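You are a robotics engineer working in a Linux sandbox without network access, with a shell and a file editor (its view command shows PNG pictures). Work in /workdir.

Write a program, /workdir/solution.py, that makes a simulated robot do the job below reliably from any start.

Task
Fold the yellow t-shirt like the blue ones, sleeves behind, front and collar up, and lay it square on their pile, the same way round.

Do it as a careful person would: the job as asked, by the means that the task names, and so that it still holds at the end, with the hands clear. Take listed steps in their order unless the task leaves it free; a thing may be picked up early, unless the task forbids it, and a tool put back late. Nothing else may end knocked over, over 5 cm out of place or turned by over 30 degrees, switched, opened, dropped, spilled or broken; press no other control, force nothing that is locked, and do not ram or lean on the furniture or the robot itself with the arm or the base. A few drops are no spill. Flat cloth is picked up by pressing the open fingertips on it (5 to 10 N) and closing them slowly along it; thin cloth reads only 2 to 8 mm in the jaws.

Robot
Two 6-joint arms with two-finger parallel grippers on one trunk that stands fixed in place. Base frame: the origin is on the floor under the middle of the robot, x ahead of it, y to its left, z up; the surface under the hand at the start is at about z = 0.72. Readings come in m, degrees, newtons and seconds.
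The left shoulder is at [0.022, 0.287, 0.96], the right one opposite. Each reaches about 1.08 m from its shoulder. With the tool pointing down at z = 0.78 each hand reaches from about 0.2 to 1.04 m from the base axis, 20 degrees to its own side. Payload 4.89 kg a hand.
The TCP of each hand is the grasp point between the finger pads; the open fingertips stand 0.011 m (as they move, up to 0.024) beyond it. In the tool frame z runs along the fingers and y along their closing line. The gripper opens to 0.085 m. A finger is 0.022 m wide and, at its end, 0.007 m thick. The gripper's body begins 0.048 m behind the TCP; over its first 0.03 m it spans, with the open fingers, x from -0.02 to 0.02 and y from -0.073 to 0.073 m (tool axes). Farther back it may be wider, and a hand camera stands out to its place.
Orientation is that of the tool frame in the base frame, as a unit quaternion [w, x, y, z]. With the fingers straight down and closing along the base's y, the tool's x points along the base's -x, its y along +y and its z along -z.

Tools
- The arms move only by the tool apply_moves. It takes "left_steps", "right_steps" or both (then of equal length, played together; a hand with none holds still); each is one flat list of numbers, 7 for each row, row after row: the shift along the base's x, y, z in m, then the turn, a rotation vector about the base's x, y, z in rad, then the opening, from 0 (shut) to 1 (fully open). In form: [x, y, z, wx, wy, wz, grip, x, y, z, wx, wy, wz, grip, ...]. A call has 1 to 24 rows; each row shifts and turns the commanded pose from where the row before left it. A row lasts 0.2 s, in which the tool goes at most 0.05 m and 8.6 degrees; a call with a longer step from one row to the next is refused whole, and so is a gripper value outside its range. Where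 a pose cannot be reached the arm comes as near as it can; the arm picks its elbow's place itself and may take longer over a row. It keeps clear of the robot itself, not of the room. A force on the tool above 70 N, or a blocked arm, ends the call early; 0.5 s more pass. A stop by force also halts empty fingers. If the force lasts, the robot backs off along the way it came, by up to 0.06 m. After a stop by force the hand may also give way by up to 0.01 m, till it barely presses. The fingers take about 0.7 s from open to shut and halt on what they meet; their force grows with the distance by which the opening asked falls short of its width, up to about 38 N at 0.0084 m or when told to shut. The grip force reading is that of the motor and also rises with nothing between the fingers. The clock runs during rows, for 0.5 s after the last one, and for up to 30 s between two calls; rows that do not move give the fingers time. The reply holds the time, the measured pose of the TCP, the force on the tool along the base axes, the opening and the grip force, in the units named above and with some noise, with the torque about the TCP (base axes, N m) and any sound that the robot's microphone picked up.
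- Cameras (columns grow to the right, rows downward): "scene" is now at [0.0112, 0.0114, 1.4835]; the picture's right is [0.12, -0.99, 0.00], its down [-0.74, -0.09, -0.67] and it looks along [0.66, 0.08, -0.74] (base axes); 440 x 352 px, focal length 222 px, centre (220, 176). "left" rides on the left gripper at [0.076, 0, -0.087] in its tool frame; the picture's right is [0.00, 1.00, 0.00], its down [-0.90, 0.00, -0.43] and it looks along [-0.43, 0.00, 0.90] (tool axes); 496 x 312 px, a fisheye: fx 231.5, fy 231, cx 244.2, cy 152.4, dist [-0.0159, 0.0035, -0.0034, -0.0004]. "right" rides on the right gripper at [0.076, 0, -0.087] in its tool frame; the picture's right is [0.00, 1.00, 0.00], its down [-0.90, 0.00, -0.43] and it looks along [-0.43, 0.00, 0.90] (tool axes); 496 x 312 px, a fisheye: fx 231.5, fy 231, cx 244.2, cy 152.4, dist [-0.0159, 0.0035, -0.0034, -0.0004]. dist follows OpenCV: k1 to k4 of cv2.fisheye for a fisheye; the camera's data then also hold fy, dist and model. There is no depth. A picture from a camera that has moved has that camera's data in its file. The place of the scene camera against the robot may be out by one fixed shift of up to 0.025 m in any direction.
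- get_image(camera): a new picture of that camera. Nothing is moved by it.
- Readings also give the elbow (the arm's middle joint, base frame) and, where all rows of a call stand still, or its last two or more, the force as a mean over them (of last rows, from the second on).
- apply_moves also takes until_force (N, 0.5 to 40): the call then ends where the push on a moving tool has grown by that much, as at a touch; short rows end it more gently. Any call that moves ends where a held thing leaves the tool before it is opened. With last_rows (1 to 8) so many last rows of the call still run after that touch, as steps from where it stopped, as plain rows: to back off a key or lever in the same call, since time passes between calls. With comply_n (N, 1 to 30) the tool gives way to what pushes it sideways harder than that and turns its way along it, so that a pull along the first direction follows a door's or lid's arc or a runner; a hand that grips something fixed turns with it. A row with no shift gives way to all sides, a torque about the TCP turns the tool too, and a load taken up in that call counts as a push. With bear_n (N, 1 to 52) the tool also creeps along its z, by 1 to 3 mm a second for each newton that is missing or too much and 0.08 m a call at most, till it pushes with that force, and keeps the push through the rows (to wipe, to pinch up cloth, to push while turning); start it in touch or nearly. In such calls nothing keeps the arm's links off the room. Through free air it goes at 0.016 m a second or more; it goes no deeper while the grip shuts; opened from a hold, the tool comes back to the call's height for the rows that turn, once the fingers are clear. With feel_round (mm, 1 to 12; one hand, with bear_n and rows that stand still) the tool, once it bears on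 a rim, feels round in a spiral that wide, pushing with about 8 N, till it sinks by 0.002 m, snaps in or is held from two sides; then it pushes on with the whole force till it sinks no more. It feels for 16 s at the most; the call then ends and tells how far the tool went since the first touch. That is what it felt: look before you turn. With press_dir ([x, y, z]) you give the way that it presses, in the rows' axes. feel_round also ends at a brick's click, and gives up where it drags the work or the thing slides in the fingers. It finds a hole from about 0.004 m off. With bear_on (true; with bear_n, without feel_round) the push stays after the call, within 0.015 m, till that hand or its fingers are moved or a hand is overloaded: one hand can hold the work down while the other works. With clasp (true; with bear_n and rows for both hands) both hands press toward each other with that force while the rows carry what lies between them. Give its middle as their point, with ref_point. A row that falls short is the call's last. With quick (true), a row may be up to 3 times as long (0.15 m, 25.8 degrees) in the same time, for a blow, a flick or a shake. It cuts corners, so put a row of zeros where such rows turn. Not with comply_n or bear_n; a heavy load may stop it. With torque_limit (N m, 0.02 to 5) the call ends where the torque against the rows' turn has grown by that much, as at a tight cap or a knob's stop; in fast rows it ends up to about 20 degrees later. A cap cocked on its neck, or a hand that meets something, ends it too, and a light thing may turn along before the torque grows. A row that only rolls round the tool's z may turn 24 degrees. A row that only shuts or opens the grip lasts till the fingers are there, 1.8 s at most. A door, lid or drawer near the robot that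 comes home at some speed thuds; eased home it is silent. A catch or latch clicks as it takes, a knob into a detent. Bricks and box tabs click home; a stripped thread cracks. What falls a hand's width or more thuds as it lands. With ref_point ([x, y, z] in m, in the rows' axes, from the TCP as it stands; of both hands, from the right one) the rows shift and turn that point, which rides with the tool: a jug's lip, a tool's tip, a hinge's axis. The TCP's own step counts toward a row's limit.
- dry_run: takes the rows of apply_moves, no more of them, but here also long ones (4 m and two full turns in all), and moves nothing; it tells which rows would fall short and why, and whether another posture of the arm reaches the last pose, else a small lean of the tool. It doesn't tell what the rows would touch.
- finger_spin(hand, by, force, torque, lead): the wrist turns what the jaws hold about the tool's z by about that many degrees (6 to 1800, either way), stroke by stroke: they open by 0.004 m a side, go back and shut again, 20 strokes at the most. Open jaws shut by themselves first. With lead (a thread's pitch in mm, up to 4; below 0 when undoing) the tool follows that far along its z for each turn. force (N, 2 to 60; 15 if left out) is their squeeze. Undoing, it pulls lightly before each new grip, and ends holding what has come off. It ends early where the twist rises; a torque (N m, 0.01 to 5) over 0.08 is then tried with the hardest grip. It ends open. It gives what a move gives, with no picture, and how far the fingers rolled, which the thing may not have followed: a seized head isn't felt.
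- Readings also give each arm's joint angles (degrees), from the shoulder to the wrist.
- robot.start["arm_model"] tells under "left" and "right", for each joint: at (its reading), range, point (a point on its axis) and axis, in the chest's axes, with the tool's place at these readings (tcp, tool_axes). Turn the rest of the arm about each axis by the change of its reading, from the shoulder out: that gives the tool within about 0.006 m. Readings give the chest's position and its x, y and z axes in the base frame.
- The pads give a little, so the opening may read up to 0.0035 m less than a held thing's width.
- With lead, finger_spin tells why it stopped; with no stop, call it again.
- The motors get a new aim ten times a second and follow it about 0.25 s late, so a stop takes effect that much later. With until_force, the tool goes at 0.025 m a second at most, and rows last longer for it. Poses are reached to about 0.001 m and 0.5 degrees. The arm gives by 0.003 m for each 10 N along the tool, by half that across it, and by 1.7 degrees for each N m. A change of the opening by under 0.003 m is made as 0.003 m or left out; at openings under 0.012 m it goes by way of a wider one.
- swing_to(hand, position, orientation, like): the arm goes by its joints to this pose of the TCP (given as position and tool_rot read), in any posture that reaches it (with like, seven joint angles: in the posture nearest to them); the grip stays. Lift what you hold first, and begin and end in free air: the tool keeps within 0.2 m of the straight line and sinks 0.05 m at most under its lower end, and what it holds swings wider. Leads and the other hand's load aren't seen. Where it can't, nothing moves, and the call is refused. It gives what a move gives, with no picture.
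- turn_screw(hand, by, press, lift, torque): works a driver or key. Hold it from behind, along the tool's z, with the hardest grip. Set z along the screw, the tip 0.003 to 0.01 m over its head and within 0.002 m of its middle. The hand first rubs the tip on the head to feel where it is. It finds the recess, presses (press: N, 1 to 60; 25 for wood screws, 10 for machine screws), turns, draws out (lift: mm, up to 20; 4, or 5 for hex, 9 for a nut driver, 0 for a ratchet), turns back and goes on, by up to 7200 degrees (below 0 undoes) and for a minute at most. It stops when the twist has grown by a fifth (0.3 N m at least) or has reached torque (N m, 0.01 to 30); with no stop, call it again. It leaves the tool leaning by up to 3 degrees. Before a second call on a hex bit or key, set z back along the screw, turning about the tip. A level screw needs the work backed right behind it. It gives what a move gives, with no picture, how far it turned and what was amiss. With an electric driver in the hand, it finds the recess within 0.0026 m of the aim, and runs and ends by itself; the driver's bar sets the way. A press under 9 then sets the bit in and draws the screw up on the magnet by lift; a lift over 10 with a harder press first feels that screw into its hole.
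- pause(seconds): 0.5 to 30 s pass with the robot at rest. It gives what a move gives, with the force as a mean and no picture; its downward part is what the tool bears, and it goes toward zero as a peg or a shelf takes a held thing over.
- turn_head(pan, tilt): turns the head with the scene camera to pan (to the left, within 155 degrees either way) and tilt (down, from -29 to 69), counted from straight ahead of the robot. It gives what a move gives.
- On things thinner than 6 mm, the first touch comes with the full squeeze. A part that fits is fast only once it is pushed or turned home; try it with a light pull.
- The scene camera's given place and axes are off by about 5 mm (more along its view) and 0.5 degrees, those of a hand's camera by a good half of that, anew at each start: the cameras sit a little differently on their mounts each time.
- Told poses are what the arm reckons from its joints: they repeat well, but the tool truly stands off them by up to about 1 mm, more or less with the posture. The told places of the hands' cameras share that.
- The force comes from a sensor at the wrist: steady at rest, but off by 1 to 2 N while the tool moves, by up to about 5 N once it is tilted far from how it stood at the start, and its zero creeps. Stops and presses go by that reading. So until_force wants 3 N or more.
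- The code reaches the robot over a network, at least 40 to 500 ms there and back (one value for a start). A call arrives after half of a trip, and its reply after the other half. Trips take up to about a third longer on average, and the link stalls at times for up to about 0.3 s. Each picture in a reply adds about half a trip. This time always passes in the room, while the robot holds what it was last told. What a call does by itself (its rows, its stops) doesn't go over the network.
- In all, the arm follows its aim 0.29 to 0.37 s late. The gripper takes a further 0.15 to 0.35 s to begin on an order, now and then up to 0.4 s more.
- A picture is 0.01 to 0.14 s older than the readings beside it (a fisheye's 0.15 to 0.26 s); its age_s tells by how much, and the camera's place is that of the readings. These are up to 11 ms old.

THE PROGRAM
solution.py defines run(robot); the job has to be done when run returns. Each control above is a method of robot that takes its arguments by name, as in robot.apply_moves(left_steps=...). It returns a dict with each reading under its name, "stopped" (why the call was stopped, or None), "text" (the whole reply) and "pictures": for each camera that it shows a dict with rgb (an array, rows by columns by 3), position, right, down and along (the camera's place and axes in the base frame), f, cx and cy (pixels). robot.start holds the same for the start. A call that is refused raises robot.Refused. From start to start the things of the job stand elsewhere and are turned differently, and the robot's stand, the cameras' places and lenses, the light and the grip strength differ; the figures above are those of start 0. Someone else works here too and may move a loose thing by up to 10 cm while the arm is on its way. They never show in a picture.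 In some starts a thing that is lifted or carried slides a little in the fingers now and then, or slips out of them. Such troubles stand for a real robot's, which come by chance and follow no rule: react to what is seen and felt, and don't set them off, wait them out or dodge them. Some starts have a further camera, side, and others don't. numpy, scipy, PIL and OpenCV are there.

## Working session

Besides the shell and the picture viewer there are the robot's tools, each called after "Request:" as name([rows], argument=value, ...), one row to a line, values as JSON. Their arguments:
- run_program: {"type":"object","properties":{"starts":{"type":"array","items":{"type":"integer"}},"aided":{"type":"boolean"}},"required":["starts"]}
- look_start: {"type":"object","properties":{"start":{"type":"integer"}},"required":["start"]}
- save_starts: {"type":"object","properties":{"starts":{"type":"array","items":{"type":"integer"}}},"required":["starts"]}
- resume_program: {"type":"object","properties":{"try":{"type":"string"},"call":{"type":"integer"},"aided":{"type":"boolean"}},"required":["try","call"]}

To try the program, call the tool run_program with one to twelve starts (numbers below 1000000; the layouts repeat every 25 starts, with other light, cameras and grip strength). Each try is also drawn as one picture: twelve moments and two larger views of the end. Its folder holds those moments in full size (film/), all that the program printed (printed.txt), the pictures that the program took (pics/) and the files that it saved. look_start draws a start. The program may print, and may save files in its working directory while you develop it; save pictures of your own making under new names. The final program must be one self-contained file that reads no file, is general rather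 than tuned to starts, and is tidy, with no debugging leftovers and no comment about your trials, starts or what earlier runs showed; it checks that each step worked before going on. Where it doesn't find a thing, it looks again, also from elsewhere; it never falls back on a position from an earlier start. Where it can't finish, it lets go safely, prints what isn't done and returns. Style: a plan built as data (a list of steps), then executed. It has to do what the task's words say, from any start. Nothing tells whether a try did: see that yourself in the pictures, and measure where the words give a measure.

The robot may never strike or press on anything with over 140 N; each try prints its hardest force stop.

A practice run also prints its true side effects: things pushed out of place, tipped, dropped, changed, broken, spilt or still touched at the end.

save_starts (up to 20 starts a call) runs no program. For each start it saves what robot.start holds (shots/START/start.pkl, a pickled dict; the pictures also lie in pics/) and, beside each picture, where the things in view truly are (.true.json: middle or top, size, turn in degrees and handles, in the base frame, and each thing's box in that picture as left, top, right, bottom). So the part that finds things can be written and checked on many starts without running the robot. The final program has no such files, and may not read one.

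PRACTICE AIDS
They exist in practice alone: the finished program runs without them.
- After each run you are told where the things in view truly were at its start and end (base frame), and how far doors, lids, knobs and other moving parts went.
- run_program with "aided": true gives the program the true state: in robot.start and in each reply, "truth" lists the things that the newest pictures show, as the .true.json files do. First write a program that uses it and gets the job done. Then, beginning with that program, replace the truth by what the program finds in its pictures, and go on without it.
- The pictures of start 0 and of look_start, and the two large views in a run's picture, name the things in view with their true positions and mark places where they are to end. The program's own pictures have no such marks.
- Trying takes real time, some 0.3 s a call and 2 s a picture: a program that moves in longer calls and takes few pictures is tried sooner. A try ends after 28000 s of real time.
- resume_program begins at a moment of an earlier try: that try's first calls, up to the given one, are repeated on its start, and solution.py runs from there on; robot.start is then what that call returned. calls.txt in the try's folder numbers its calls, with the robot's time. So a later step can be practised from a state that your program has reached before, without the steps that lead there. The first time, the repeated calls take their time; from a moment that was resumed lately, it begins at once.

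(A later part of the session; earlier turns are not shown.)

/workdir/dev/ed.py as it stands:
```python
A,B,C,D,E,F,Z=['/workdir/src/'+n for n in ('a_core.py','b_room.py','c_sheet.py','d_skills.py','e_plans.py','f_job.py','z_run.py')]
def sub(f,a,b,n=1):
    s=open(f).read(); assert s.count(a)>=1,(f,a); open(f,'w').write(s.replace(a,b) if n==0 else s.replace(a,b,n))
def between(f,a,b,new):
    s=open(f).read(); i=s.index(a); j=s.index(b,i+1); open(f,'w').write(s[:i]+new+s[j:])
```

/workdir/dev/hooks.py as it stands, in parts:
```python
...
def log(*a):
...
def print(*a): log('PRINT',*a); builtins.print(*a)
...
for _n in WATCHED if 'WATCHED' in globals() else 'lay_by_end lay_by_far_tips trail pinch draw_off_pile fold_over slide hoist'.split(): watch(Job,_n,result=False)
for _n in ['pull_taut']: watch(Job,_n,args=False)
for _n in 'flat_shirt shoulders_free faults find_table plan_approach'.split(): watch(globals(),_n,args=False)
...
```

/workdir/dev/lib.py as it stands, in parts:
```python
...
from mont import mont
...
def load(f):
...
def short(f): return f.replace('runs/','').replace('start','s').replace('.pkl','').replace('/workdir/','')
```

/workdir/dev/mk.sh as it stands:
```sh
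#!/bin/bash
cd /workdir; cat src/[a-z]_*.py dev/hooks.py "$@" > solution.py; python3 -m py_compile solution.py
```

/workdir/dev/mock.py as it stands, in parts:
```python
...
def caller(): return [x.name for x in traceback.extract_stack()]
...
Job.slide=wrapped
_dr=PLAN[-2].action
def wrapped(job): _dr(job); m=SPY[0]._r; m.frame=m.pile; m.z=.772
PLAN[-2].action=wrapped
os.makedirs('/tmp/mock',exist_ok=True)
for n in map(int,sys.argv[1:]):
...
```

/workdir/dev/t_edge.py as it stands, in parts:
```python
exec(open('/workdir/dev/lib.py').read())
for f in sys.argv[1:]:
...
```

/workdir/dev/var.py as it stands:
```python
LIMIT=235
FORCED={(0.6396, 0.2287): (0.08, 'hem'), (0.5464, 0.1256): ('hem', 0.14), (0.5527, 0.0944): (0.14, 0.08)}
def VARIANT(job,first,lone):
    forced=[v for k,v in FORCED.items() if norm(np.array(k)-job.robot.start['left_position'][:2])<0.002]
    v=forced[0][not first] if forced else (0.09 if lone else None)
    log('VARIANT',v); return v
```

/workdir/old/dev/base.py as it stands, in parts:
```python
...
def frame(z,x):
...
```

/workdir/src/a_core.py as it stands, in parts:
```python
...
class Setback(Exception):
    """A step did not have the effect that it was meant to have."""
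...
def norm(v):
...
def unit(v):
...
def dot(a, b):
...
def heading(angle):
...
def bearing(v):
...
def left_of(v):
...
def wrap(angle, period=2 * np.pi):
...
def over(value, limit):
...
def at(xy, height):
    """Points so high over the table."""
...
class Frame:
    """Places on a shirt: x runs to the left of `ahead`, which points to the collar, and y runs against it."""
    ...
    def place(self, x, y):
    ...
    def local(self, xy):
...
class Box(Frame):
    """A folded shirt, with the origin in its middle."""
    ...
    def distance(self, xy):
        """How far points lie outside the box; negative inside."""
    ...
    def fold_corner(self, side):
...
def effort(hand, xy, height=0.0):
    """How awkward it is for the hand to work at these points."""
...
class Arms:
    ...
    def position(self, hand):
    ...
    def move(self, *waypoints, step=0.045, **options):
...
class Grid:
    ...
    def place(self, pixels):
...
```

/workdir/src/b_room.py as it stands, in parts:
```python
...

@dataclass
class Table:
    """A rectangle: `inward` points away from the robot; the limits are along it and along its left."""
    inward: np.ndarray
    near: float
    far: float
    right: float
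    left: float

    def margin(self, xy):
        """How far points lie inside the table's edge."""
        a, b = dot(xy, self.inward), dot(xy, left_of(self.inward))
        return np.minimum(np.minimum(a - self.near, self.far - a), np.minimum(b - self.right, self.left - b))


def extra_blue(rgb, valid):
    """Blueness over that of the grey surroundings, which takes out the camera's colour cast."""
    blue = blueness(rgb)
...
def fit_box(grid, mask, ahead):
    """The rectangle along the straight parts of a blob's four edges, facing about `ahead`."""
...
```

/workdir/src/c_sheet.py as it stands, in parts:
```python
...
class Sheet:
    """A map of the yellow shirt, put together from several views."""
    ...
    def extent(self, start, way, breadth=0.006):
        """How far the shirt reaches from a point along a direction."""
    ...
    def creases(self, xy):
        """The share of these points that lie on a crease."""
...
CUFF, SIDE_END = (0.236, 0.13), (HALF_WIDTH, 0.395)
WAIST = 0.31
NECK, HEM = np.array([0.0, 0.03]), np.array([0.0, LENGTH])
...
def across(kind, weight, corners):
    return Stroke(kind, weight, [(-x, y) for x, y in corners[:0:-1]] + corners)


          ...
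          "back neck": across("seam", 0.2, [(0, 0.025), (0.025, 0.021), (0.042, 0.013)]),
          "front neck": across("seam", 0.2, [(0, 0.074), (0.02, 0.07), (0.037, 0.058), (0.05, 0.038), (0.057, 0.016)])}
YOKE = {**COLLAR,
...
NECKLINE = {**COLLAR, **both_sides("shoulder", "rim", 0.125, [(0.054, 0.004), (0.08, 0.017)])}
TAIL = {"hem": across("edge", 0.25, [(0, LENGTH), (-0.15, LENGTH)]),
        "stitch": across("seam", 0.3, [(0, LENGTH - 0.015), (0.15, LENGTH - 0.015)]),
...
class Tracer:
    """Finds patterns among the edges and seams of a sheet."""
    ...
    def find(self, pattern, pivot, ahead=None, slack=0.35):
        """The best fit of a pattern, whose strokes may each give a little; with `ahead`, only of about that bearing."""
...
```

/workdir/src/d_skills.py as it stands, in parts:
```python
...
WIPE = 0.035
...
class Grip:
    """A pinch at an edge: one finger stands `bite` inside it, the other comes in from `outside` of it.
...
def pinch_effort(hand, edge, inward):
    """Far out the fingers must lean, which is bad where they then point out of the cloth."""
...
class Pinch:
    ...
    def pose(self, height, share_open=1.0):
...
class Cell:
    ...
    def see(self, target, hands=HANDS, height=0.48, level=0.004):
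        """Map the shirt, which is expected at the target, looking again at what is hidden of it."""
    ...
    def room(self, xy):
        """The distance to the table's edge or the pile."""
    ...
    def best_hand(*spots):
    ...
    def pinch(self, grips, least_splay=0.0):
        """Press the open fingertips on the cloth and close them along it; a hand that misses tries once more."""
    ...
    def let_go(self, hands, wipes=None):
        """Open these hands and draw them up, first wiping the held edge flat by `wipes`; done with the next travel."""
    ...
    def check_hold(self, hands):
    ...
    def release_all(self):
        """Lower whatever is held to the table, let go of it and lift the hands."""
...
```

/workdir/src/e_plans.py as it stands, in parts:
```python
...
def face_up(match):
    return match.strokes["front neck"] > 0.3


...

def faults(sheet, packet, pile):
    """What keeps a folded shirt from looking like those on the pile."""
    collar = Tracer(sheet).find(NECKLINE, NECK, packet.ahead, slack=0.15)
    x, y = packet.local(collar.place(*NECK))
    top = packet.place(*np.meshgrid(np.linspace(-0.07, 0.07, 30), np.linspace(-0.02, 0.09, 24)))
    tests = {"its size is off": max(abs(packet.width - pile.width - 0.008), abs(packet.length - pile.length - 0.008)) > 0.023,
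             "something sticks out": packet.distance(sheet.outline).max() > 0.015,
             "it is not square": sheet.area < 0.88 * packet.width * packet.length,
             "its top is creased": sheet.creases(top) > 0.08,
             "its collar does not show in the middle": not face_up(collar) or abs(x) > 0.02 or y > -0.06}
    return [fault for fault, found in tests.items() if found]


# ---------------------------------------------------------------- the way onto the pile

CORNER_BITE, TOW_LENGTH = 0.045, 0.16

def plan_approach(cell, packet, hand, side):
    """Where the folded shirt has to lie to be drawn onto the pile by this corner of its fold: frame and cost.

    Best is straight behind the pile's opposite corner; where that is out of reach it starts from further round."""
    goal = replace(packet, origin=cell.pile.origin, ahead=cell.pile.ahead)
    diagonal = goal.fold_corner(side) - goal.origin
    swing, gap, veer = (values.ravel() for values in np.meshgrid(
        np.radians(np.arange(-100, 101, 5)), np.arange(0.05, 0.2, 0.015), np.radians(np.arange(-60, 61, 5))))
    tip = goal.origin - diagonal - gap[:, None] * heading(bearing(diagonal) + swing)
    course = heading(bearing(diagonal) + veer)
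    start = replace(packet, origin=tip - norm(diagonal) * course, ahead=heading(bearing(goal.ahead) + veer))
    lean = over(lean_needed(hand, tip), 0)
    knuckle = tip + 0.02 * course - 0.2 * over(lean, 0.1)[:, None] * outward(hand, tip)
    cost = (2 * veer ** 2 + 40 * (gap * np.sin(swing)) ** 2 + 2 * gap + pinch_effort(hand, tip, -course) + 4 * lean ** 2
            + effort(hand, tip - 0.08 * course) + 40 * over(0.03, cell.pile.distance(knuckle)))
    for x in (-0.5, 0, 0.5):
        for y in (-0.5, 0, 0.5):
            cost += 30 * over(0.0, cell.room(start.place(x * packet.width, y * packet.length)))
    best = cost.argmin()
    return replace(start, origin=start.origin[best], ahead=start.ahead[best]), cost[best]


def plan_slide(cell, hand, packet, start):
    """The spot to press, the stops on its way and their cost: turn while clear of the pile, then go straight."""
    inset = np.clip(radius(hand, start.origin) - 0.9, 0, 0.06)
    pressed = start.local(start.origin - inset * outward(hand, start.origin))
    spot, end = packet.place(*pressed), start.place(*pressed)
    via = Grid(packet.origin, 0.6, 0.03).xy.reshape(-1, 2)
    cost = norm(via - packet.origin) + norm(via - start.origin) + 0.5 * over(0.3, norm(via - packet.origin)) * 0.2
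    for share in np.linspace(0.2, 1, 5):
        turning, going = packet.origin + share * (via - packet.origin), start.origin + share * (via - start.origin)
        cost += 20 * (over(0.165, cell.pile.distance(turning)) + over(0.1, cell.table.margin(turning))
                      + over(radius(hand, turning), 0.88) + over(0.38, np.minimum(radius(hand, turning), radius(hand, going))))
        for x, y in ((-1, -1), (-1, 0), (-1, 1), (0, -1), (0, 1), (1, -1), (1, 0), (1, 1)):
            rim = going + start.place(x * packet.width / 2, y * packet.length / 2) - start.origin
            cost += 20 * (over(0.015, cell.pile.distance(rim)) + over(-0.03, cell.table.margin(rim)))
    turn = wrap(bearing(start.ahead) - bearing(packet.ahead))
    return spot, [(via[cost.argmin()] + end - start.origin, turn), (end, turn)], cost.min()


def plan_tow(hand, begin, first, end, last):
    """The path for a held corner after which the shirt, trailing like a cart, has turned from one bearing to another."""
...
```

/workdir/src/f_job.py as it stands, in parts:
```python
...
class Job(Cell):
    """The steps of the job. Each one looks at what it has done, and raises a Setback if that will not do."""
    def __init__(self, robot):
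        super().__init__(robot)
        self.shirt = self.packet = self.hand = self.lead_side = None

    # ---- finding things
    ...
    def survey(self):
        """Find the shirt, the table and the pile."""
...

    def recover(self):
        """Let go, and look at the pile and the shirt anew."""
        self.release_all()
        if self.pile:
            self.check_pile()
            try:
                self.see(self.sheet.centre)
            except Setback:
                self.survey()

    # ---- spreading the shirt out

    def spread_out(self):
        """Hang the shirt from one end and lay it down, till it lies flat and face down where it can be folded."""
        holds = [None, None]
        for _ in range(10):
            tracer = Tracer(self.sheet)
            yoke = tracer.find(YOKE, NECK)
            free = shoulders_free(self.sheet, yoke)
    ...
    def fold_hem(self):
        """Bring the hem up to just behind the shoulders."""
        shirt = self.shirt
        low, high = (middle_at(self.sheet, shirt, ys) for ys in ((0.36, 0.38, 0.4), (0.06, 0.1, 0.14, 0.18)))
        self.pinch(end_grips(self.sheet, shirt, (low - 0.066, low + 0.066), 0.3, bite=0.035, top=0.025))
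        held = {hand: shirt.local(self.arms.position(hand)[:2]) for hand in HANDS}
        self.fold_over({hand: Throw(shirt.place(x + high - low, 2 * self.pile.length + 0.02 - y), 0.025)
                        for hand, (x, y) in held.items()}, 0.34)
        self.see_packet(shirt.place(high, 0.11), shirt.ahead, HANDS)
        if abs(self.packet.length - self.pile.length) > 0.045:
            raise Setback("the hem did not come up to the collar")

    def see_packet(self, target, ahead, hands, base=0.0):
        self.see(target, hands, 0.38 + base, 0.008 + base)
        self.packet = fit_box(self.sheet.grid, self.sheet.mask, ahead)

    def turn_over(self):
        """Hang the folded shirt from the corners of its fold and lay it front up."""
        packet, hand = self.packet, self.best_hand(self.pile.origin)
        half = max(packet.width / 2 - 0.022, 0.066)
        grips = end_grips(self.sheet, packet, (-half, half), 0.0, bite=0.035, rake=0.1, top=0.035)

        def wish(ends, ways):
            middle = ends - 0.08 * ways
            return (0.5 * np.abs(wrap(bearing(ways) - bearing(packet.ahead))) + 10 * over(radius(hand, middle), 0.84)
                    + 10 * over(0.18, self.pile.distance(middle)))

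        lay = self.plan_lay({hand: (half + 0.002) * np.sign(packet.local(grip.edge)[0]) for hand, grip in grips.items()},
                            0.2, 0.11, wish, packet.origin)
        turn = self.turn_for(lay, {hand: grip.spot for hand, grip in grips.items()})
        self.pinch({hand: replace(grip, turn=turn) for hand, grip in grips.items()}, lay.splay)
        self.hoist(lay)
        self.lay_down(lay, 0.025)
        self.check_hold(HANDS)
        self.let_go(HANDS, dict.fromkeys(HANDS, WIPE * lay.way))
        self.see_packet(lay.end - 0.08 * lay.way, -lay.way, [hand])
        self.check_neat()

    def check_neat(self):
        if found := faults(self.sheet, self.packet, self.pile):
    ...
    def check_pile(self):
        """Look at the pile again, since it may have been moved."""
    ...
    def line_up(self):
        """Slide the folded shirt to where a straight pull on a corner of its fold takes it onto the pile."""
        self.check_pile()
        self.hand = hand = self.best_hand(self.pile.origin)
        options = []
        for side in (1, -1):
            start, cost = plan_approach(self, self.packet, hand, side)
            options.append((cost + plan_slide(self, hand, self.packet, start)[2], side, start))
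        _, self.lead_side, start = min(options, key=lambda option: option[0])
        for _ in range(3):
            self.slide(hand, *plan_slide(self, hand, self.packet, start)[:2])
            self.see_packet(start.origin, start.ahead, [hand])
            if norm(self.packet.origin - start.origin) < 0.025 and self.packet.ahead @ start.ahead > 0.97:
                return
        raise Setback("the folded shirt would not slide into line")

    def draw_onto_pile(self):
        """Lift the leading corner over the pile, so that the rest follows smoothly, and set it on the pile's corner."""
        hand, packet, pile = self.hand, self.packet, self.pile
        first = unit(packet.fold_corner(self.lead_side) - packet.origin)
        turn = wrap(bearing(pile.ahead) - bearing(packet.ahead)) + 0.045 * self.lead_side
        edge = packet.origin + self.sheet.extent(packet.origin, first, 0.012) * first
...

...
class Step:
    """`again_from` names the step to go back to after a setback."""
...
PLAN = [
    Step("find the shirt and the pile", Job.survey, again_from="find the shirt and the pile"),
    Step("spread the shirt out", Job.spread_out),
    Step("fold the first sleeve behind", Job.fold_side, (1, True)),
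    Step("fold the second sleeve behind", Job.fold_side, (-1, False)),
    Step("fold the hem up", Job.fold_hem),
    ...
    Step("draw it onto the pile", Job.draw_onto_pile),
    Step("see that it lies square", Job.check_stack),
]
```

```bash
cd /workdir && python3 - <<'E'
exec(open('dev/ed.py').read())
sub(F,"2 * self.pile.length + 0.02 - y","2 * self.pile.length + 0.012 - y")
sub(F,'''        self.packet = fit_box(self.sheet.grid, self.sheet.mask, ahead)
''','''        box = fit_box(self.sheet.grid, self.sheet.mask, ahead)
        _, y = box.local(self.sheet.outline)
        self.packet = replace(box, origin=box.place(0, (y.min() + y.max()) / 2), length=np.ptp(y))
''')
sub(F,"self.shirt = self.packet = self.hand = self.lead_side = None","self.shirt = self.packet = self.hand = self.lead_side = None\n        self.aim = Aim()")
between(F,"    def recover(self):","    # ---- spreading",'''    def recover(self):
        """Let go, look at the shirt and the pile anew, and take a shirt that lies on the pile off it."""
        self.release_all()
        if self.pile:
            try:
                self.see(self.sheet.centre)
            except Setback:
                self.survey()
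            if self.pile.distance(self.sheet.centre) < -0.03 and self.sheet.area < 0.06:
                self.draw_off_pile()
            if self.pile.distance(self.sheet.outline).min() > 0.01:
                self.check_pile()

''')
sub(F,"plan_approach(self, self.packet, hand, side)","plan_approach(self, self.packet, hand, side, self.aim)")
sub(F,'''        self.check_pile()
        self.hand = hand =''','''        self.check_neat()
        self.check_pile()
        self.hand = hand =''')
sub(F,'''-lay.way, [hand])
        self.check_neat()
''','''-lay.way, [hand])
''')
between(F,"    def draw_onto_pile(self):","@dataclass\nclass Step",'''    def tow(self, hand, side, end, turn, heights):
        """Pull the folded shirt by a corner of its fold to where the point held is at `end(its place on the shirt)`."""
        packet = self.packet
        outward = unit(packet.fold_corner(side) - packet.origin)
        edge = packet.origin + self.sheet.extent(packet.origin, outward, 0.012) * outward
        self.pinch({hand: Grip(edge, -outward, CORNER_BITE, rake=0.12, top=0.03, turn=turn)})
        held, first = self.arms.pose[hand], self.aim.course(packet, side)
        stations, path, courses = plan_tow(hand, held.position[:2], first, end(*packet.local(held.position[:2])), first + turn)
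        rise, levels = np.minimum(stations / 0.1, 1), heights(stations, stations[-1] - stations)
        self.arms.move(*({hand: dict(position=at(path[i], levels[i]), yaw=held.yaw + courses[i] - first,
                                     tilt=held.tilt + rise[i] * (-0.2 * heading(courses[i]) - held.tilt))}
                         for i in range(1, len(path))))
        self.check_hold([hand])
        self.let_go([hand], {hand: WIPE * heading(courses[-1])})

    def draw_onto_pile(self):
        """Lift the leading corner over the pile, so that the rest follows smoothly, and set it on the pile's corner."""
        pile, side, aim = self.pile, self.lead_side, self.aim
        self.tow(self.hand, side, lambda x, y: pile.place(x + side * aim.aside, y + aim.along),
                 wrap(bearing(pile.ahead) - bearing(self.packet.ahead)),
                 lambda done, left: 0.02 + np.minimum(done / 0.1, 1) * (pile.height + np.minimum(0.09, 1.7 * left - 0.004)))

    def draw_off_pile(self):
        hand, pile = self.best_hand(self.pile.origin), self.pile
        self.see_packet(pile.origin, pile.ahead, [hand], pile.height)
        side, goal, turn = plan_retreat(self, self.packet, hand)
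        self.tow(hand, side, goal.place, turn, lambda done, left: 0.02 + np.minimum(left / 0.15, 1) * (pile.height + 0.015))
        self.see_packet(goal.origin, goal.ahead, [hand])

    def check_stack(self):
        """Compare the shirt's edges and corners with the pile's; a miss corrects the aim for the next try."""
        pile, side = self.pile, self.lead_side
        self.see_packet(pile.origin, pile.ahead, [self.hand], pile.height)
        self.check_neat()
        half, signs = np.array([pile.width, pile.length]) / 2, np.array([(-1, -1), (-1, 1), (1, 1), (1, -1)])
        outline = np.transpose(pile.local(self.sheet.outline))
        corners = np.transpose(pile.local(self.packet.place(*(signs * [self.packet.width, self.packet.length] / 2).T)))
        if np.abs([outline.max(0) - half, outline.min(0) + half, *(corners - signs * half)]).max() > 0.022:
            self.aim = self.aim.corrected(self.packet, pile, side)
            raise Setback("the shirt does not lie square on the pile")


''')
sub(F,'Step("see that it lies square", Job.check_stack),','Step("see that it lies square", Job.check_stack, again_from="line it up beside the pile"),')
sub(E,'''def plan_approach(cell, packet, hand, side):''','''@dataclass
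class Aim:
    """A shirt towed by a corner falls short `aside` and `along`, and trails `slew` nearer its length than its diagonal."""
    aside: float = 0.005
    along: float = 0.006
    slew: float = 0.14

    def course(self, packet, side):
        return bearing(packet.fold_corner(side) - packet.origin) + side * self.slew

    def corrected(self, packet, pile, side):
        x, y = pile.local(packet.place(side * 0.065, 0.08))
        misses = np.array([0.065 - side * x, 0.08 - y, side * wrap(bearing(pile.ahead) - bearing(packet.ahead))])
        return Aim(*([*vars(self).values()] + 0.7 * np.clip(misses, [-0.03, -0.03, -0.2], [0.03, 0.03, 0.2])))


def plan_approach(cell, packet, hand, side, aim):''')
sub(E,'''    cost = (2 * veer ** 2 + 40 * (gap * np.sin(swing)) ** 2 + 2 * gap''','''    astray = dot(tip - goal.fold_corner(side), left_of(heading(aim.course(goal, side))))
    cost = (2 * veer ** 2 + 40 * astray ** 2 + 2 * gap''')
sub(E,'''def plan_slide(''','''def plan_retreat(cell, packet, hand):
    """By which corner of its fold the shirt is drawn off the pile, to which frame, and how far it turns on the way."""
    options = []
    for side in (1, -1):
        corner = packet.fold_corner(side)
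        for turn in np.radians(np.arange(-80, 81, 5)):
            way = heading(bearing(corner - packet.origin) + turn)
            tip = corner + 0.33 * way
            goal = replace(packet, origin=tip - norm(corner - packet.origin) * way, ahead=heading(bearing(packet.ahead) + turn))
            cost = (turn ** 2 + effort(hand, tip) + pinch_effort(hand, corner, unit(packet.origin - corner))
                    + 30 * over(0.02, cell.table.margin(tip)) + 30 * over(0.1, cell.room(goal.origin)))
            options.append((cost, side, goal, turn))
    return min(options, key=lambda option: option[0])[1:]


def plan_slide(''')
between(E,"def faults(","# ---------------------------------------------------------------- the way",'''def faults(sheet, packet, pile):
    """What keeps a folded shirt from looking like those on the pile."""
    collar = Tracer(sheet).find(FOLDED_NECKLINE, NECK, packet.ahead, slack=0.15)
    x, y = packet.local(collar.place(*NECK))
    top = packet.place(*np.meshgrid(np.linspace(-0.07, 0.07, 30), np.linspace(-0.02, 0.09, 24)))
    tests = {"its size is off": max(abs(packet.width - pile.width), abs(packet.length - pile.length - 0.002)) > 0.023,
             "something sticks out": packet.distance(sheet.outline).max() > 0.015,
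             "it is not square": sheet.area < 0.84 * packet.width * packet.length,
             "its top is creased": sheet.creases(top) > 0.08,
             "its collar does not show in the middle": not face_up(collar) or abs(x) > 0.02 or y > -0.06}
    return [fault for fault, found in tests.items() if found]


''')
sub(E,'''    return match.strokes["front neck"] > 0.3''','''    return max(score for name, score in match.strokes.items() if "front neck" in name) > 0.3''')
sub(C,'''TAIL = {''','''FOLDED_NECKLINE = {**NECKLINE, **{("front neck", depth): across("seam", 0.05, FRONT_NECK * [1, depth]) for depth in (0.76, 0.88)}}
TAIL = {''')
sub(C,'''across("seam", 0.2, [(0, 0.074), (0.02, 0.07), (0.037, 0.058), (0.05, 0.038), (0.057, 0.016)])}''','''across("seam", 0.2, FRONT_NECK)}''')
sub(C,'''WAIST = 0.31''','''FRONT_NECK = np.array([(0, 0.074), (0.02, 0.07), (0.037, 0.058), (0.05, 0.038), (0.057, 0.016)])
WAIST = 0.31''')
sub(C,"[(-x, y) for x, y in corners[:0:-1]] + corners)","[*((-x, y) for x, y in corners[:0:-1]), *corners])")
E
cat > dev/t_faults.py <<'E'
exec(open('/workdir/dev/lib.py').read())
for f in sys.argv[1:]:
    d=load(f); sheet=Sheet(d['views'],d['centre'],d['table'],d['level']); y=d['shirt']; ahead=unit(np.array(y['neck'][:2])-sheet.centre)
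    box=fit_box(sheet.grid,sheet.mask,ahead); x,yy=box.local(sheet.outline); packet=replace(box, origin=box.place(0, (yy.min() + yy.max()) / 2), length=np.ptp(yy))
    c=Tracer(sheet).find(FOLDED_NECKLINE, NECK, packet.ahead, slack=0.15); top = packet.place(*np.meshgrid(np.linspace(-0.07, 0.07, 30), np.linspace(-0.02, 0.09, 24)))
    print(short(f)[:18],'%.3f(%.3f) x %.3f out %.3f fill %.2f crease %.3f'%(packet.width,np.ptp(x),packet.length,packet.distance(sheet.outline).max(),sheet.area/packet.width/packet.length,sheet.creases(top)),'neck',np.array(packet.local(c.place(*NECK))),np.array([v for k,v in c.strokes.items() if 'front neck' in k]).round(2),'top',round(1000*y['top_z']-720),[s[4:14] for s in faults(sheet,packet,Box(0,0,.189,.229))])
E
python3 dev/t_faults.py runs/02[4-7]*/v*{turn_over,line_up,check_stack}.pkl
```

```text
024_s0/v10_turn_ov 0.181(0.185) x 0.221 out 0.002 fill 0.93 crease 0.025 neck [ 0.    -0.078] [0.79 0.57 0.77] top 41 []
024_s1/v10_turn_ov 0.192(0.222) x 0.222 out 0.017 fill 0.96 crease 0.003 neck [-0.003 -0.079] [0.83 0.49 0.75] top 39 ['thing stic']
024_s10/v11_turn_o 0.205(0.216) x 0.223 out 0.006 fill 0.94 crease 0.000 neck [-0.006 -0.082] [0.15 0.71 0.34] top 41 []
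024_s14/v11_turn_o 0.190(0.206) x 0.221 out 0.011 fill 0.94 crease 0.003 neck [ 0.002 -0.081] [0.48 0.72 0.73] top 47 []
024_s2/v12_turn_ov 0.209(0.217) x 0.214 out 0.006 fill 0.91 crease 0.042 neck [ 0.027 -0.072] [0.75 0.34 0.38] top 40 ['collar doe']
024_s3/v10_turn_ov 0.212(0.234) x 0.224 out 0.011 fill 0.96 crease 0.017 neck [ 0.001 -0.048] [0.71 0.51 0.81] top 46 ['size is of', 'collar doe']
024_s4/v13_turn_ov 0.214(0.222) x 0.217 out 0.006 fill 0.93 crease 0.000 neck [ 0.024 -0.078] [0.76 0.36 0.49] top 45 ['size is of', 'collar doe']
024_s5/v10_turn_ov 0.197(0.201) x 0.232 out 0.005 fill 0.91 crease 0.007 neck [ 0.008 -0.084] [0.68 0.41 0.75] top 38 []
024_s6/v10_turn_ov 0.191(0.200) x 0.215 out 0.005 fill 0.94 crease 0.000 neck [ 0.012 -0.072] [0.76 0.4  0.77] top 38 []
024_s8/v08_turn_ov 0.229(0.265) x 0.213 out 0.018 fill 0.96 crease 0.019 neck [-0.008 -0.075] [0.73 0.51 0.62] top 40 ['size is of', 'thing stic']
026_s3/v05_turn_ov 0.179(0.186) x 0.212 out 0.004 fill 0.93 crease 0.013 neck [ 0.012 -0.077] [0.66 0.38 0.83] top 37 []
027_s15/v08_turn_o 0.192(0.202) x 0.246 out 0.008 fill 0.93 crease 0.015 neck [-0.008 -0.091] [0.29 0.8  0.74] top 34 []
027_s17/v08_turn_o 0.189(0.195) x 0.234 out 0.003 fill 0.93 crease 0.000 neck [-0.    -0.085] [0.09 0.66 0.36] top 42 []
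027_s2/v12_turn_ov 0.196(0.210) x 0.252 out 0.008 fill 0.87 crease 0.053 neck [ 0.01  -0.093] [0.75 0.49 0.81] top 46 []
024_s0/v11_line_up 0.184(0.187) x 0.220 out 0.003 fill 0.91 crease 0.029 neck [ 0.004 -0.079] [0.51 0.64 0.74] top 38 []
024_s14/v12_line_u 0.193(0.213) x 0.220 out 0.015 fill 0.93 crease 0.019 neck [-0.003 -0.081] [0.21 0.78 0.67] top 49 []
024_s5/v11_line_up 0.197(0.203) x 0.234 out 0.005 fill 0.90 crease 0.000 neck [ 0.008 -0.084] [0.65 0.54 0.79] top 43 []
024_s6/v11_line_up 0.195(0.202) x 0.218 out 0.004 fill 0.90 crease 0.003 neck [ 0.008 -0.073] [0.78 0.43 0.63] top 38 []
027_s15/v09_line_u 0.191(0.201) x 0.243 out 0.010 fill 0.93 crease 0.003 neck [-0.005 -0.091] [0.2  0.73 0.67] top 33 []
027_s2/v13_line_up 0.198(0.213) x 0.255 out 0.008 fill 0.86 crease 0.079 neck [ 0.008 -0.094] [0.61 0.65 0.77] top 52 ['size is of']
027_s2/v14_line_up 0.198(0.211) x 0.254 out 0.007 fill 0.86 crease 0.072 neck [ 0.007 -0.098] [0.72 0.43 0.8 ] top 51 []
024_s0/v12_check_s 0.192(0.195) x 0.225 out 0.003 fill 0.92 crease 0.001 neck [-0.007 -0.081] [0.92 0.36 0.48] top 75 []
024_s14/v13_check_ 0.189(0.215) x 0.222 out 0.022 fill 0.93 crease 0.001 neck [-0.006 -0.078] [0.8  0.49 0.81] top 80 ['thing stic']
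024_s5/v12_check_s 0.204(0.205) x 0.231 out 0.001 fill 0.91 crease 0.000 neck [-0.004 -0.084] [0.77 0.31 0.75] top 74 []
024_s6/v12_check_s 0.203(0.220) x 0.226 out 0.011 fill 0.91 crease 0.008 neck [-0.003 -0.06 ] [0.72 0.41 0.79] top 79 []
027_s15/v10_check_ 0.194(0.201) x 0.248 out 0.003 fill 0.93 crease 0.000 neck [-0.017 -0.096] [0.73 0.47 0.78] top 73 []
```

```bash
cd /workdir && python3 - <<'E'
exec(open('dev/ed.py').read())
sub(E,"0.84 * packet.width","0.885 * packet.width")
sub(E,"sheet.creases(top) > 0.08","sheet.creases(top) > 0.05")
sub(F,'''    def tow(self, hand, side, end, turn, heights):
        """Pull the folded shirt by a corner of its fold to where the point held is at `end(its place on the shirt)`."""
        packet = self.packet
        outward = unit(packet.fold_corner(side) - packet.origin)
        edge = packet.origin + self.sheet.extent(packet.origin, outward, 0.012) * outward
        self.pinch({hand: Grip(edge, -outward, CORNER_BITE, rake=0.12, top=0.03, turn=turn)})
''','''    def tow(self, hand, side, goal, heights):
        """Pull the folded shirt to a frame by a corner of its fold, at heights that go by the way done and left."""
        packet = self.packet
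        diagonal, turn = unit(packet.fold_corner(side) - packet.origin), wrap(bearing(goal.ahead) - bearing(packet.ahead))
        edge = packet.origin + self.sheet.extent(packet.origin, diagonal, 0.012) * diagonal
        self.pinch({hand: Grip(edge, -diagonal, CORNER_BITE, rake=0.12, top=0.03, turn=turn)})
''')
sub(F,"first, end(*packet.local(held.position[:2])), first + turn)","first, goal.place(*packet.local(held.position[:2])), first + turn)")
sub(F,'''lambda x, y: pile.place(x + side * aim.aside, y + aim.along),
                 wrap(bearing(pile.ahead) - bearing(self.packet.ahead)),
''','''Frame(pile.place(side * aim.aside, aim.along), pile.ahead),
''')
sub(F,"side, goal, turn = plan_retreat","side, goal = plan_retreat")
sub(F,"self.tow(hand, side, goal.place, turn, lambda","self.tow(hand, side, goal, lambda")
sub(E,"options.append((cost, side, goal, turn))","options.append((cost, side, goal))")
sub(E,"drawn off the pile, to which frame, and how far it turns on the way.","drawn off the pile, and to which frame.")
between('dev/mock.py',"_dr=PLAN[-2]","os.makedirs('/tmp/mock',",'''_tow=Job.tow
def wrapped(self,hand,side,goal,heights):
    _tow(self,hand,side,goal,heights); m=SPY[0]._r; on='draw_onto_pile' in caller(); m.n=getattr(m,'n',0)+1
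    a=heading(bearing(goal.ahead)+0.2*(m.n==1)); m.frame=Frame(goal.origin+.108*a,a); m.z=.772 if on else .73
Job.tow=wrapped
''')
sub('dev/hooks.py',"for _n in ['pull_taut']","_cs=Aim.corrected\ndef wrapped(*a): out=_cs(*a); log('AIM',out); return out\nAim.corrected=wrapped\nwatch(globals(),'plan_retreat',args=False)\nfor _n in ['pull_taut']")
E
echo "LIMIT=1000" > dev/var.py; dev/mk.sh dev/var.py; for n in 1 7 9 15 21; do (timeout 550 python3 dev/mock.py $n > /tmp/m$n.txt 2>&1 &) ; done; sleep 100; tail -n 12 /tmp/m{1,7,9,15,21}.txt; grep -h "plan_retreat\|AIM\|plan_appr" /tmp/mock/{1,7,9,15,21}/log.txt
```

```text
==> /tmp/m1.txt <==
== start 1
Could not see that it lies square: the shirt does not lie square on the pile.
The yellow shirt lies folded on the pile.
t 244 calls 113
cpu 16

==> /tmp/m7.txt <==
== start 7
Could not see that it lies square: the shirt does not lie square on the pile.
The yellow shirt lies folded on the pile.
t 255 calls 118
cpu 16

==> /tmp/m9.txt <==
  NEAR 293.79999999999535 right [ 0.273 -0.648  0.786]
  NEAR 293.99999999999534 right [ 0.295 -0.637  0.777]
  NEAR 294.1999999999953 right [ 0.317 -0.626  0.768]
  NEAR 303.299999999995 right [ 0.295 -0.638  0.8  ]
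  NEAR 303.499999999995 right [ 0.295 -0.638  0.8  ]
  NEAR 303.699999999995 right [ 0.295 -0.638  0.768]
  NEAR 303.899999999995 right [ 0.295 -0.638  0.736]
  NEAR 304.79999999999495 right [ 0.295 -0.638  0.721]
  NEAR 305.59999999999496 right [ 0.295 -0.638  0.707]
The yellow shirt lies folded on the pile.
t 327 calls 144
cpu 19

==> /tmp/m15.txt <==
== start 15
Could not see that it lies square: the shirt does not lie square on the pile.
The yellow shirt lies folded on the pile.
t 241 calls 112
cpu 15

==> /tmp/m21.txt <==
== start 21
  GAP 126.0 -0.001 ['see', 'look', 'travel', 'travel']
  GAP 126.2 -0.003 ['see', 'look', 'travel', 'travel']
Could not see that it lies square: the shirt does not lie square on the pile.
The yellow shirt lies folded on the pile.
t 248 calls 113
cpu 15
< plan_approach [B([ 0.868 -0.586],-15.1,0.189x0.228,h0.000) 0.278]
< plan_approach [B([ 0.972 -0.324],-25.1,0.189x0.228,h0.000) 0.101]
AIM Aim(aside=np.float64(-0.009813436696573936), along=np.float64(0.008211024930502693), slew=np.float64(0.28))
< plan_retreat [1 B([ 0.535 -0.067],-48.3,0.188x0.230,h0.000)]
< plan_approach [B([ 0.853 -0.578],-25.1,0.188x0.230,h0.000) 0.196]
< plan_approach [B([ 0.962 -0.352],-25.1,0.188x0.230,h0.000) 0.152]
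< plan_approach [B([1.107 0.164],-35.1,0.188x0.230,h0.000) 11.880]
< plan_approach [B([0.988 0.449],29.9,0.188x0.230,h0.000) 0.458]
AIM Aim(aside=np.float64(-0.010080649325357734), along=np.float64(0.008481988458914475), slew=np.float64(0.28))
< plan_retreat [1 B([0.576 0.18 ],26.5,0.188x0.230,h0.000)]
< plan_approach [B([1.107 0.164],-34.9,0.188x0.230,h0.000) 11.292]
< plan_approach [B([0.996 0.441],25.1,0.188x0.230,h0.000) 0.819]
< plan_approach [B([ 0.212 -1.205],-49.0,0.188x0.230,h0.000) 0.269]
< plan_approach [B([ 0.441 -1.034],-59.0,0.188x0.230,h0.000) 0.100]
AIM Aim(aside=np.float64(-0.009791258689856992), along=np.float64(0.00818454646848878), slew=np.float64(0.28))
< plan_retreat [1 B([ 0.293 -0.643],-112.4,0.188x0.230,h0.000)]
< plan_approach [B([ 0.205 -1.175],-59.0,0.188x0.230,h0.000) 0.203]
< plan_approach [B([ 0.421 -1.049],-59.0,0.188x0.230,h0.000) 0.152]
< plan_approach [B([ 0.982 -0.691],9.9,0.189x0.228,h0.000) 0.101]
< plan_approach [B([ 0.922 -0.345],9.9,0.189x0.228,h0.000) 0.101]
AIM Aim(aside=np.float64(-0.009847133373826606), along=np.float64(0.008124000583167874), slew=np.float64(0.28))
< plan_retreat [1 B([ 0.553 -0.348],-58.6,0.187x0.229,h0.000)]
< plan_approach [B([ 0.98  -0.661],9.9,0.188x0.230,h0.000) 0.152]
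< plan_approach [B([ 0.93  -0.374],9.9,0.188x0.230,h0.000) 0.152]
< plan_approach [B([ 1.048 -0.848],-3.1,0.189x0.228,h0.000) 1.888]
< plan_approach [B([ 1.085 -0.53 ],-23.1,0.189x0.228,h0.000) 0.691]
AIM Aim(aside=np.float64(-0.009462594365097495), along=np.float64(0.008300685123908708), slew=np.float64(0.28))
< plan_retreat [1 B([ 0.688 -0.369],-46.5,0.189x0.230,h0.000)]
< plan_approach [B([ 1.05  -0.846],-2.9,0.188x0.230,h0.000) 1.835]
< plan_approach [B([ 1.087 -0.531],-22.9,0.188x0.230,h0.000) 1.058]
```

```bash
cd /workdir && python3 - <<'E'
exec(open('dev/ed.py').read())
sub(E,"cost = (turn ** 2 + effort(hand, tip) + pinch","cost = (turn ** 2 + effort(hand, tip) + effort(hand, goal.origin) + pinch")
E
echo "LIMIT=285" > dev/var.py; dev/mk.sh dev/var.py
```

```text
(no output)
```

Request:
run_program(starts=[7,9,10,16,11,21,13,14,18,20,22,19], aided=true)

```text
start 7: the program ran to its end; ended at 228 s after 106 calls; force stops 0; side effects: none; picture: runs/028_start7/film.png
truly, at the start (base frame, m): yellow t-shirt middle [0.507, 0.344, 0.745], its own corners (two of the hem, then the upper outer ends) [[0.468, 0.29, 0.722], [0.527, 0.328, 0.747], [0.43, 0.375, 0.721], [0.556, 0.28, 0.721]], the middle of its top edge [0.493, 0.444, 0.721], 20% lying open
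truly, at the end (base frame, m): yellow t-shirt middle [0.874, 0.136, 0.774], its own corners (two of the hem, then the upper outer ends) [[0.845, 0.247, 0.762], [0.925, 0.177, 0.775], [0.846, 0.189, 0.78], [0.875, 0.187, 0.769]], the middle of its top edge [0.947, 0.239, 0.763], 30% lying open; folded blue t-shirt middle [0.9, 0.139, 0.751], turned -30.0 degrees; folded blue t-shirt middle [0.892, 0.144, 0.73], turned -33.0 degrees
The yellow shirt lies folded on the pile.
t 228 calls 106

start 9: the program ran to its end; ended at 286 s after 111 calls; force stops 0; side effects: child tee is still touched; picture: runs/028_start9/film.png
truly, at the start (base frame, m): yellow t-shirt middle [0.36, -0.562, 0.745], its own corners (two of the hem, then the upper outer ends) [[0.313, -0.514, 0.722], [0.341, -0.578, 0.747], [0.403, -0.491, 0.721], [0.289, -0.599, 0.721]], the middle of its top edge [0.461, -0.564, 0.721], 21% lying open
truly, at the end (base frame, m): yellow t-shirt middle [0.521, -0.542, 1.039], its own corners (two of the hem, then the upper outer ends) [[0.496, -0.535, 0.995], [0.547, -0.616, 0.91], [0.549, -0.526, 0.861], [0.453, -0.55, 1.025]], the middle of its top edge [0.477, -0.505, 0.956], 14% lying open
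Could not line it up beside the pile: the shirt is not folded neatly: something sticks out.
time limit
t 286 calls 111

start 10: the program ran to its end; ended at 287 s after 112 calls; force stops 0; side effects: child tee is still touched; picture: runs/028_start10/film.png
truly, at the start (base frame, m): yellow t-shirt middle [0.612, 0.397, 0.745], its own corners (two of the hem, then the upper outer ends) [[0.573, 0.342, 0.722], [0.631, 0.381, 0.747], [0.534, 0.427, 0.721], [0.661, 0.334, 0.721]], the middle of its top edge [0.595, 0.497, 0.721], 21% lying open
truly, at the end (base frame, m): yellow t-shirt middle [0.568, 0.17, 0.99], its own corners (two of the hem, then the upper outer ends) [[0.601, 0.114, 1.093], [0.554, 0.153, 1.15], [0.621, 0.121, 0.863], [0.606, 0.216, 0.823]], the middle of its top edge [0.511, 0.129, 0.836], 12% lying open
Could not line it up beside the pile: the shirt is not folded neatly: its size is off.
time limit
t 286 calls 112

start 16: the program ran to its end; ended at 288 s after 113 calls; force stops 0; side effects: none; picture: runs/028_start16/film.png
truly, at the start (base frame, m): yellow t-shirt middle [0.429, -0.513, 0.745], its own corners (two of the hem, then the upper outer ends) [[0.366, -0.49, 0.722], [0.419, -0.536, 0.747], [0.437, -0.43, 0.721], [0.382, -0.577, 0.721]], the middle of its top edge [0.521, -0.471, 0.721], 21% lying open
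truly, at the end (base frame, m): yellow t-shirt middle [0.74, -0.25, 0.725], its own corners (two of the hem, then the upper outer ends) [[0.607, -0.492, 0.722], [0.491, -0.219, 0.724], [0.708, -0.047, 0.722], [0.891, -0.341, 0.721]], the middle of its top edge [0.905, -0.164, 0.722], 86% lying open
time limit
t 288 calls 113

start 11: the program ran to its end; ended at 288 s after 126 calls; force stops 0; side effects: child tee is still touched; picture: runs/028_start11/film.png
truly, at the start (base frame, m): yellow t-shirt middle [0.74, 0.071, 0.745], its own corners (two of the hem, then the upper outer ends) [[0.673, 0.082, 0.722], [0.734, 0.047, 0.747], [0.732, 0.154, 0.721], [0.705, -0.001, 0.721]], the middle of its top edge [0.822, 0.129, 0.721], 20% lying open; folded blue t-shirt middle [0.875, -0.227, 0.751], turned -66.0 degrees
truly, at the end (base frame, m): yellow t-shirt middle [0.809, 0.129, 0.726], its own corners (two of the hem, then the upper outer ends) [[0.597, -0.018, 0.732], [0.586, 0.3, 0.729], [0.904, 0.315, 0.721], [0.924, -0.038, 0.731]], the middle of its top edge [0.985, 0.109, 0.724], 84% lying open; folded blue t-shirt middle [0.868, -0.204, 0.751], turned -78.0 degrees; folded blue t-shirt middle [0.875, -0.271, 0.73], turned -70.0 degrees
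Could not fold the second sleeve behind: the fingers caught no cloth.
time limit
t 288 calls 126

start 21: the program ran to its end; ended at 251 s after 113 calls; force stops 0; side effects: none; picture: runs/028_start21/film.png
truly, at the start (base frame, m): yellow t-shirt middle [0.849, -0.228, 0.745], its own corners (two of the hem, then the upper outer ends) [[0.783, -0.238, 0.722], [0.851, -0.253, 0.747], [0.816, -0.151, 0.721], [0.839, -0.307, 0.721]], the middle of its top edge [0.909, -0.146, 0.721], 21% lying open; folded blue t-shirt middle [0.799, -0.661, 0.751], turned -113.0 degrees; folded blue t-shirt middle [0.797, -0.652, 0.73], turned -115.0 degrees
truly, at the end (base frame, m): yellow t-shirt middle [0.798, -0.659, 0.774], its own corners (two of the hem, then the upper outer ends) [[0.904, -0.67, 0.772], [0.857, -0.724, 0.782], [0.85, -0.648, 0.782], [0.818, -0.673, 0.771]], the middle of its top edge [0.881, -0.718, 0.767], 28% lying open; folded blue t-shirt middle [0.798, -0.661, 0.751], turned -113.0 degrees; folded blue t-shirt middle [0.797, -0.652, 0.73], turned -115.0 degrees
Could not see that it lies square: the shirt does not lie square on the pile.
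The yellow shirt lies folded on the pile.
t 251 calls 113

start 13: the program ran to its end; ended at 286 s after 131 calls; force stops 0; side effects: child tee is still touched; picture: runs/028_start13/film.png
truly, at the start (base frame, m): yellow t-shirt middle [0.69, -0.151, 0.745], its own corners (two of the hem, then the upper outer ends) [[0.624, -0.136, 0.722], [0.682, -0.175, 0.747], [0.688, -0.068, 0.721], [0.65, -0.221, 0.721]], the middle of its top edge [0.776, -0.098, 0.721], 21% lying open; folded blue t-shirt middle [0.716, -0.639, 0.751], turned -60.0 degrees; folded blue t-shirt middle [0.711, -0.641, 0.73], turned -62.0 degrees
truly, at the end (base frame, m): yellow t-shirt middle [0.859, -0.355, 0.731], its own corners (two of the hem, then the upper outer ends) [[0.902, -0.251, 0.722], [0.942, -0.351, 0.726], [0.882, -0.292, 0.731], [0.936, -0.35, 0.723]], the middle of its top edge [0.978, -0.316, 0.722], 31% lying open; folded blue t-shirt middle [0.715, -0.64, 0.751], turned -60.0 degrees; folded blue t-shirt middle [0.711, -0.641, 0.73], turned -62.0 degrees
Could not see that it lies square: the shirt is not folded neatly: its collar does not show in the middle.
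time limit
t 286 calls 131

start 14: the program ran to its end; ended at 212 s after 95 calls; force stops 0; side effects: none; picture: runs/028_start14/film.png
truly, at the start (base frame, m): yellow t-shirt middle [0.742, -0.153, 0.745], its own corners (two of the hem, then the upper outer ends) [[0.675, -0.146, 0.722], [0.737, -0.178, 0.747], [0.73, -0.071, 0.721], [0.71, -0.227, 0.721]], the middle of its top edge [0.821, -0.091, 0.721], 21% lying open; folded blue t-shirt middle [0.735, -0.449, 0.751], turned -68.0 degrees; folded blue t-shirt middle [0.733, -0.446, 0.73], turned -70.0 degrees
truly, at the end (base frame, m): yellow t-shirt middle [0.73, -0.447, 0.775], its own corners (two of the hem, then the upper outer ends) [[0.803, -0.355, 0.763], [0.819, -0.459, 0.776], [0.788, -0.425, 0.775], [0.761, -0.487, 0.771]], the middle of its top edge [0.843, -0.406, 0.764], 29% lying open; folded blue t-shirt middle [0.735, -0.449, 0.751], turned -68.0 degrees; folded blue t-shirt middle [0.733, -0.446, 0.73], turned -70.0 degrees
The yellow shirt lies folded on the pile.
t 212 calls 95

start 18: the program ran to its end; ended at 230 s after 95 calls; force stops 0; side effects: none; picture: runs/028_start18/film.png
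truly, at the start (base frame, m): yellow t-shirt middle [0.735, -0.198, 0.745], its own corners (two of the hem, then the upper outer ends) [[0.669, -0.208, 0.722], [0.737, -0.223, 0.747], [0.703, -0.121, 0.721], [0.723, -0.278, 0.721]], the middle of its top edge [0.797, -0.118, 0.721], 20% lying open; folded blue t-shirt middle [0.717, -0.538, 0.751], turned -75.0 degrees; folded blue t-shirt middle [0.716, -0.529, 0.73], turned -77.0 degrees
truly, at the end (base frame, m): yellow t-shirt middle [0.705, -0.528, 0.774], its own corners (two of the hem, then the upper outer ends) [[0.764, -0.443, 0.773], [0.777, -0.541, 0.764], [0.769, -0.52, 0.785], [0.76, -0.562, 0.778]], the middle of its top edge [0.82, -0.496, 0.76], 29% lying open; folded blue t-shirt middle [0.713, -0.542, 0.751], turned -74.0 degrees; folded blue t-shirt middle [0.716, -0.529, 0.73], turned -77.0 degrees
The yellow shirt lies folded on the pile.
t 229 calls 95

start 20: the program ran to its end; ended at 156 s after 81 calls; force stops 0; side effects: none; picture: runs/028_start20/film.png
truly, at the start (base frame, m): yellow t-shirt middle [0.786, -0.217, 0.745], its own corners (two of the hem, then the upper outer ends) [[0.719, -0.219, 0.722], [0.785, -0.242, 0.747], [0.762, -0.137, 0.721], [0.766, -0.294, 0.721]], the middle of its top edge [0.855, -0.143, 0.721], 21% lying open; folded blue t-shirt middle [0.793, -0.619, 0.751], turned -103.0 degrees; folded blue t-shirt middle [0.791, -0.618, 0.73], turned -106.0 degrees
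truly, at the end (base frame, m): yellow t-shirt middle [0.741, -0.013, 0.723], its own corners (two of the hem, then the upper outer ends) [[0.952, 0.144, 0.744], [0.959, -0.16, 0.736], [0.632, -0.254, 0.729], [0.632, 0.223, 0.727]], the middle of its top edge [0.539, -0.015, 0.722], 100% lying open; folded blue t-shirt middle [0.793, -0.619, 0.751], turned -103.0 degrees; folded blue t-shirt middle [0.791, -0.618, 0.73], turned -106.0 degrees
Could not fold the first sleeve behind: the arms are in each other's way.
Could not fold the first sleeve behind: the arms are in each other's way.
Could not fold the first sleeve behind: the arms are in each other's way.
Could not fold the first sleeve behind: the arms are in each other's way.
Could not fold the first sleeve behind: the arms are in each other's way.
Could not fold the first sleeve behind: the arms are in each other's way.
Could not fold the first sleeve behind: the arms are in each other's way.
Could not fold the first sleeve behind: the arms are in each other's way.
Could not fold the first sleeve behind: the arms are in each other's way.
Not done: spread the shirt out; fold the first sleeve behind; fold the second sleeve behind; fold the hem up; turn the shirt front up; line it up beside the pile; draw it onto the pile; see that it lies square.
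t 155 calls 81

start 22: the program ran to its end; ended at 213 s after 85 calls; force stops 0; side effects: none; picture: runs/028_start22/film.png
truly, at the start (base frame, m): yellow t-shirt middle [0.714, -0.09, 0.745], its own corners (two of the hem, then the upper outer ends) [[0.649, -0.072, 0.722], [0.705, -0.114, 0.747], [0.715, -0.007, 0.721], [0.671, -0.158, 0.721]], the middle of its top edge [0.802, -0.041, 0.721], 21% lying open; folded blue t-shirt middle [0.842, -0.456, 0.751], turned -78.0 degrees; folded blue t-shirt middle [0.841, -0.447, 0.73], turned -80.0 degrees
truly, at the end (base frame, m): yellow t-shirt middle [0.834, -0.461, 0.774], its own corners (two of the hem, then the upper outer ends) [[0.935, -0.376, 0.763], [0.939, -0.482, 0.77], [0.862, -0.419, 0.78], [0.885, -0.497, 0.77]], the middle of its top edge [0.946, -0.454, 0.767], 28% lying open; folded blue t-shirt middle [0.841, -0.456, 0.751], turned -78.0 degrees; folded blue t-shirt middle [0.841, -0.447, 0.73], turned -80.0 degrees
The yellow shirt lies folded on the pile.
t 212 calls 85

start 19: the program ran to its end; ended at 287 s after 115 calls; force stops 0; side effects: child tee is still touched; picture: runs/028_start19/film.png
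truly, at the start (base frame, m): yellow t-shirt middle [0.726, -0.189, 0.745], its own corners (two of the hem, then the upper outer ends) [[0.659, -0.198, 0.722], [0.727, -0.214, 0.747], [0.696, -0.112, 0.721], [0.713, -0.268, 0.721]], the middle of its top edge [0.789, -0.11, 0.721], 20% lying open; folded blue t-shirt middle [0.704, -0.576, 0.751], turned -114.0 degrees; folded blue t-shirt middle [0.702, -0.567, 0.73], turned -116.0 degrees
truly, at the end (base frame, m): yellow t-shirt middle [0.517, 0.091, 0.975], its own corners (two of the hem, then the upper outer ends) [[0.508, 0.32, 1.087], [0.476, 0.181, 0.84], [0.492, -0.131, 1.009], [0.531, 0.146, 0.806]], the middle of its top edge [0.558, -0.061, 0.959], 27% lying open
time limit
t 287 calls 115
```

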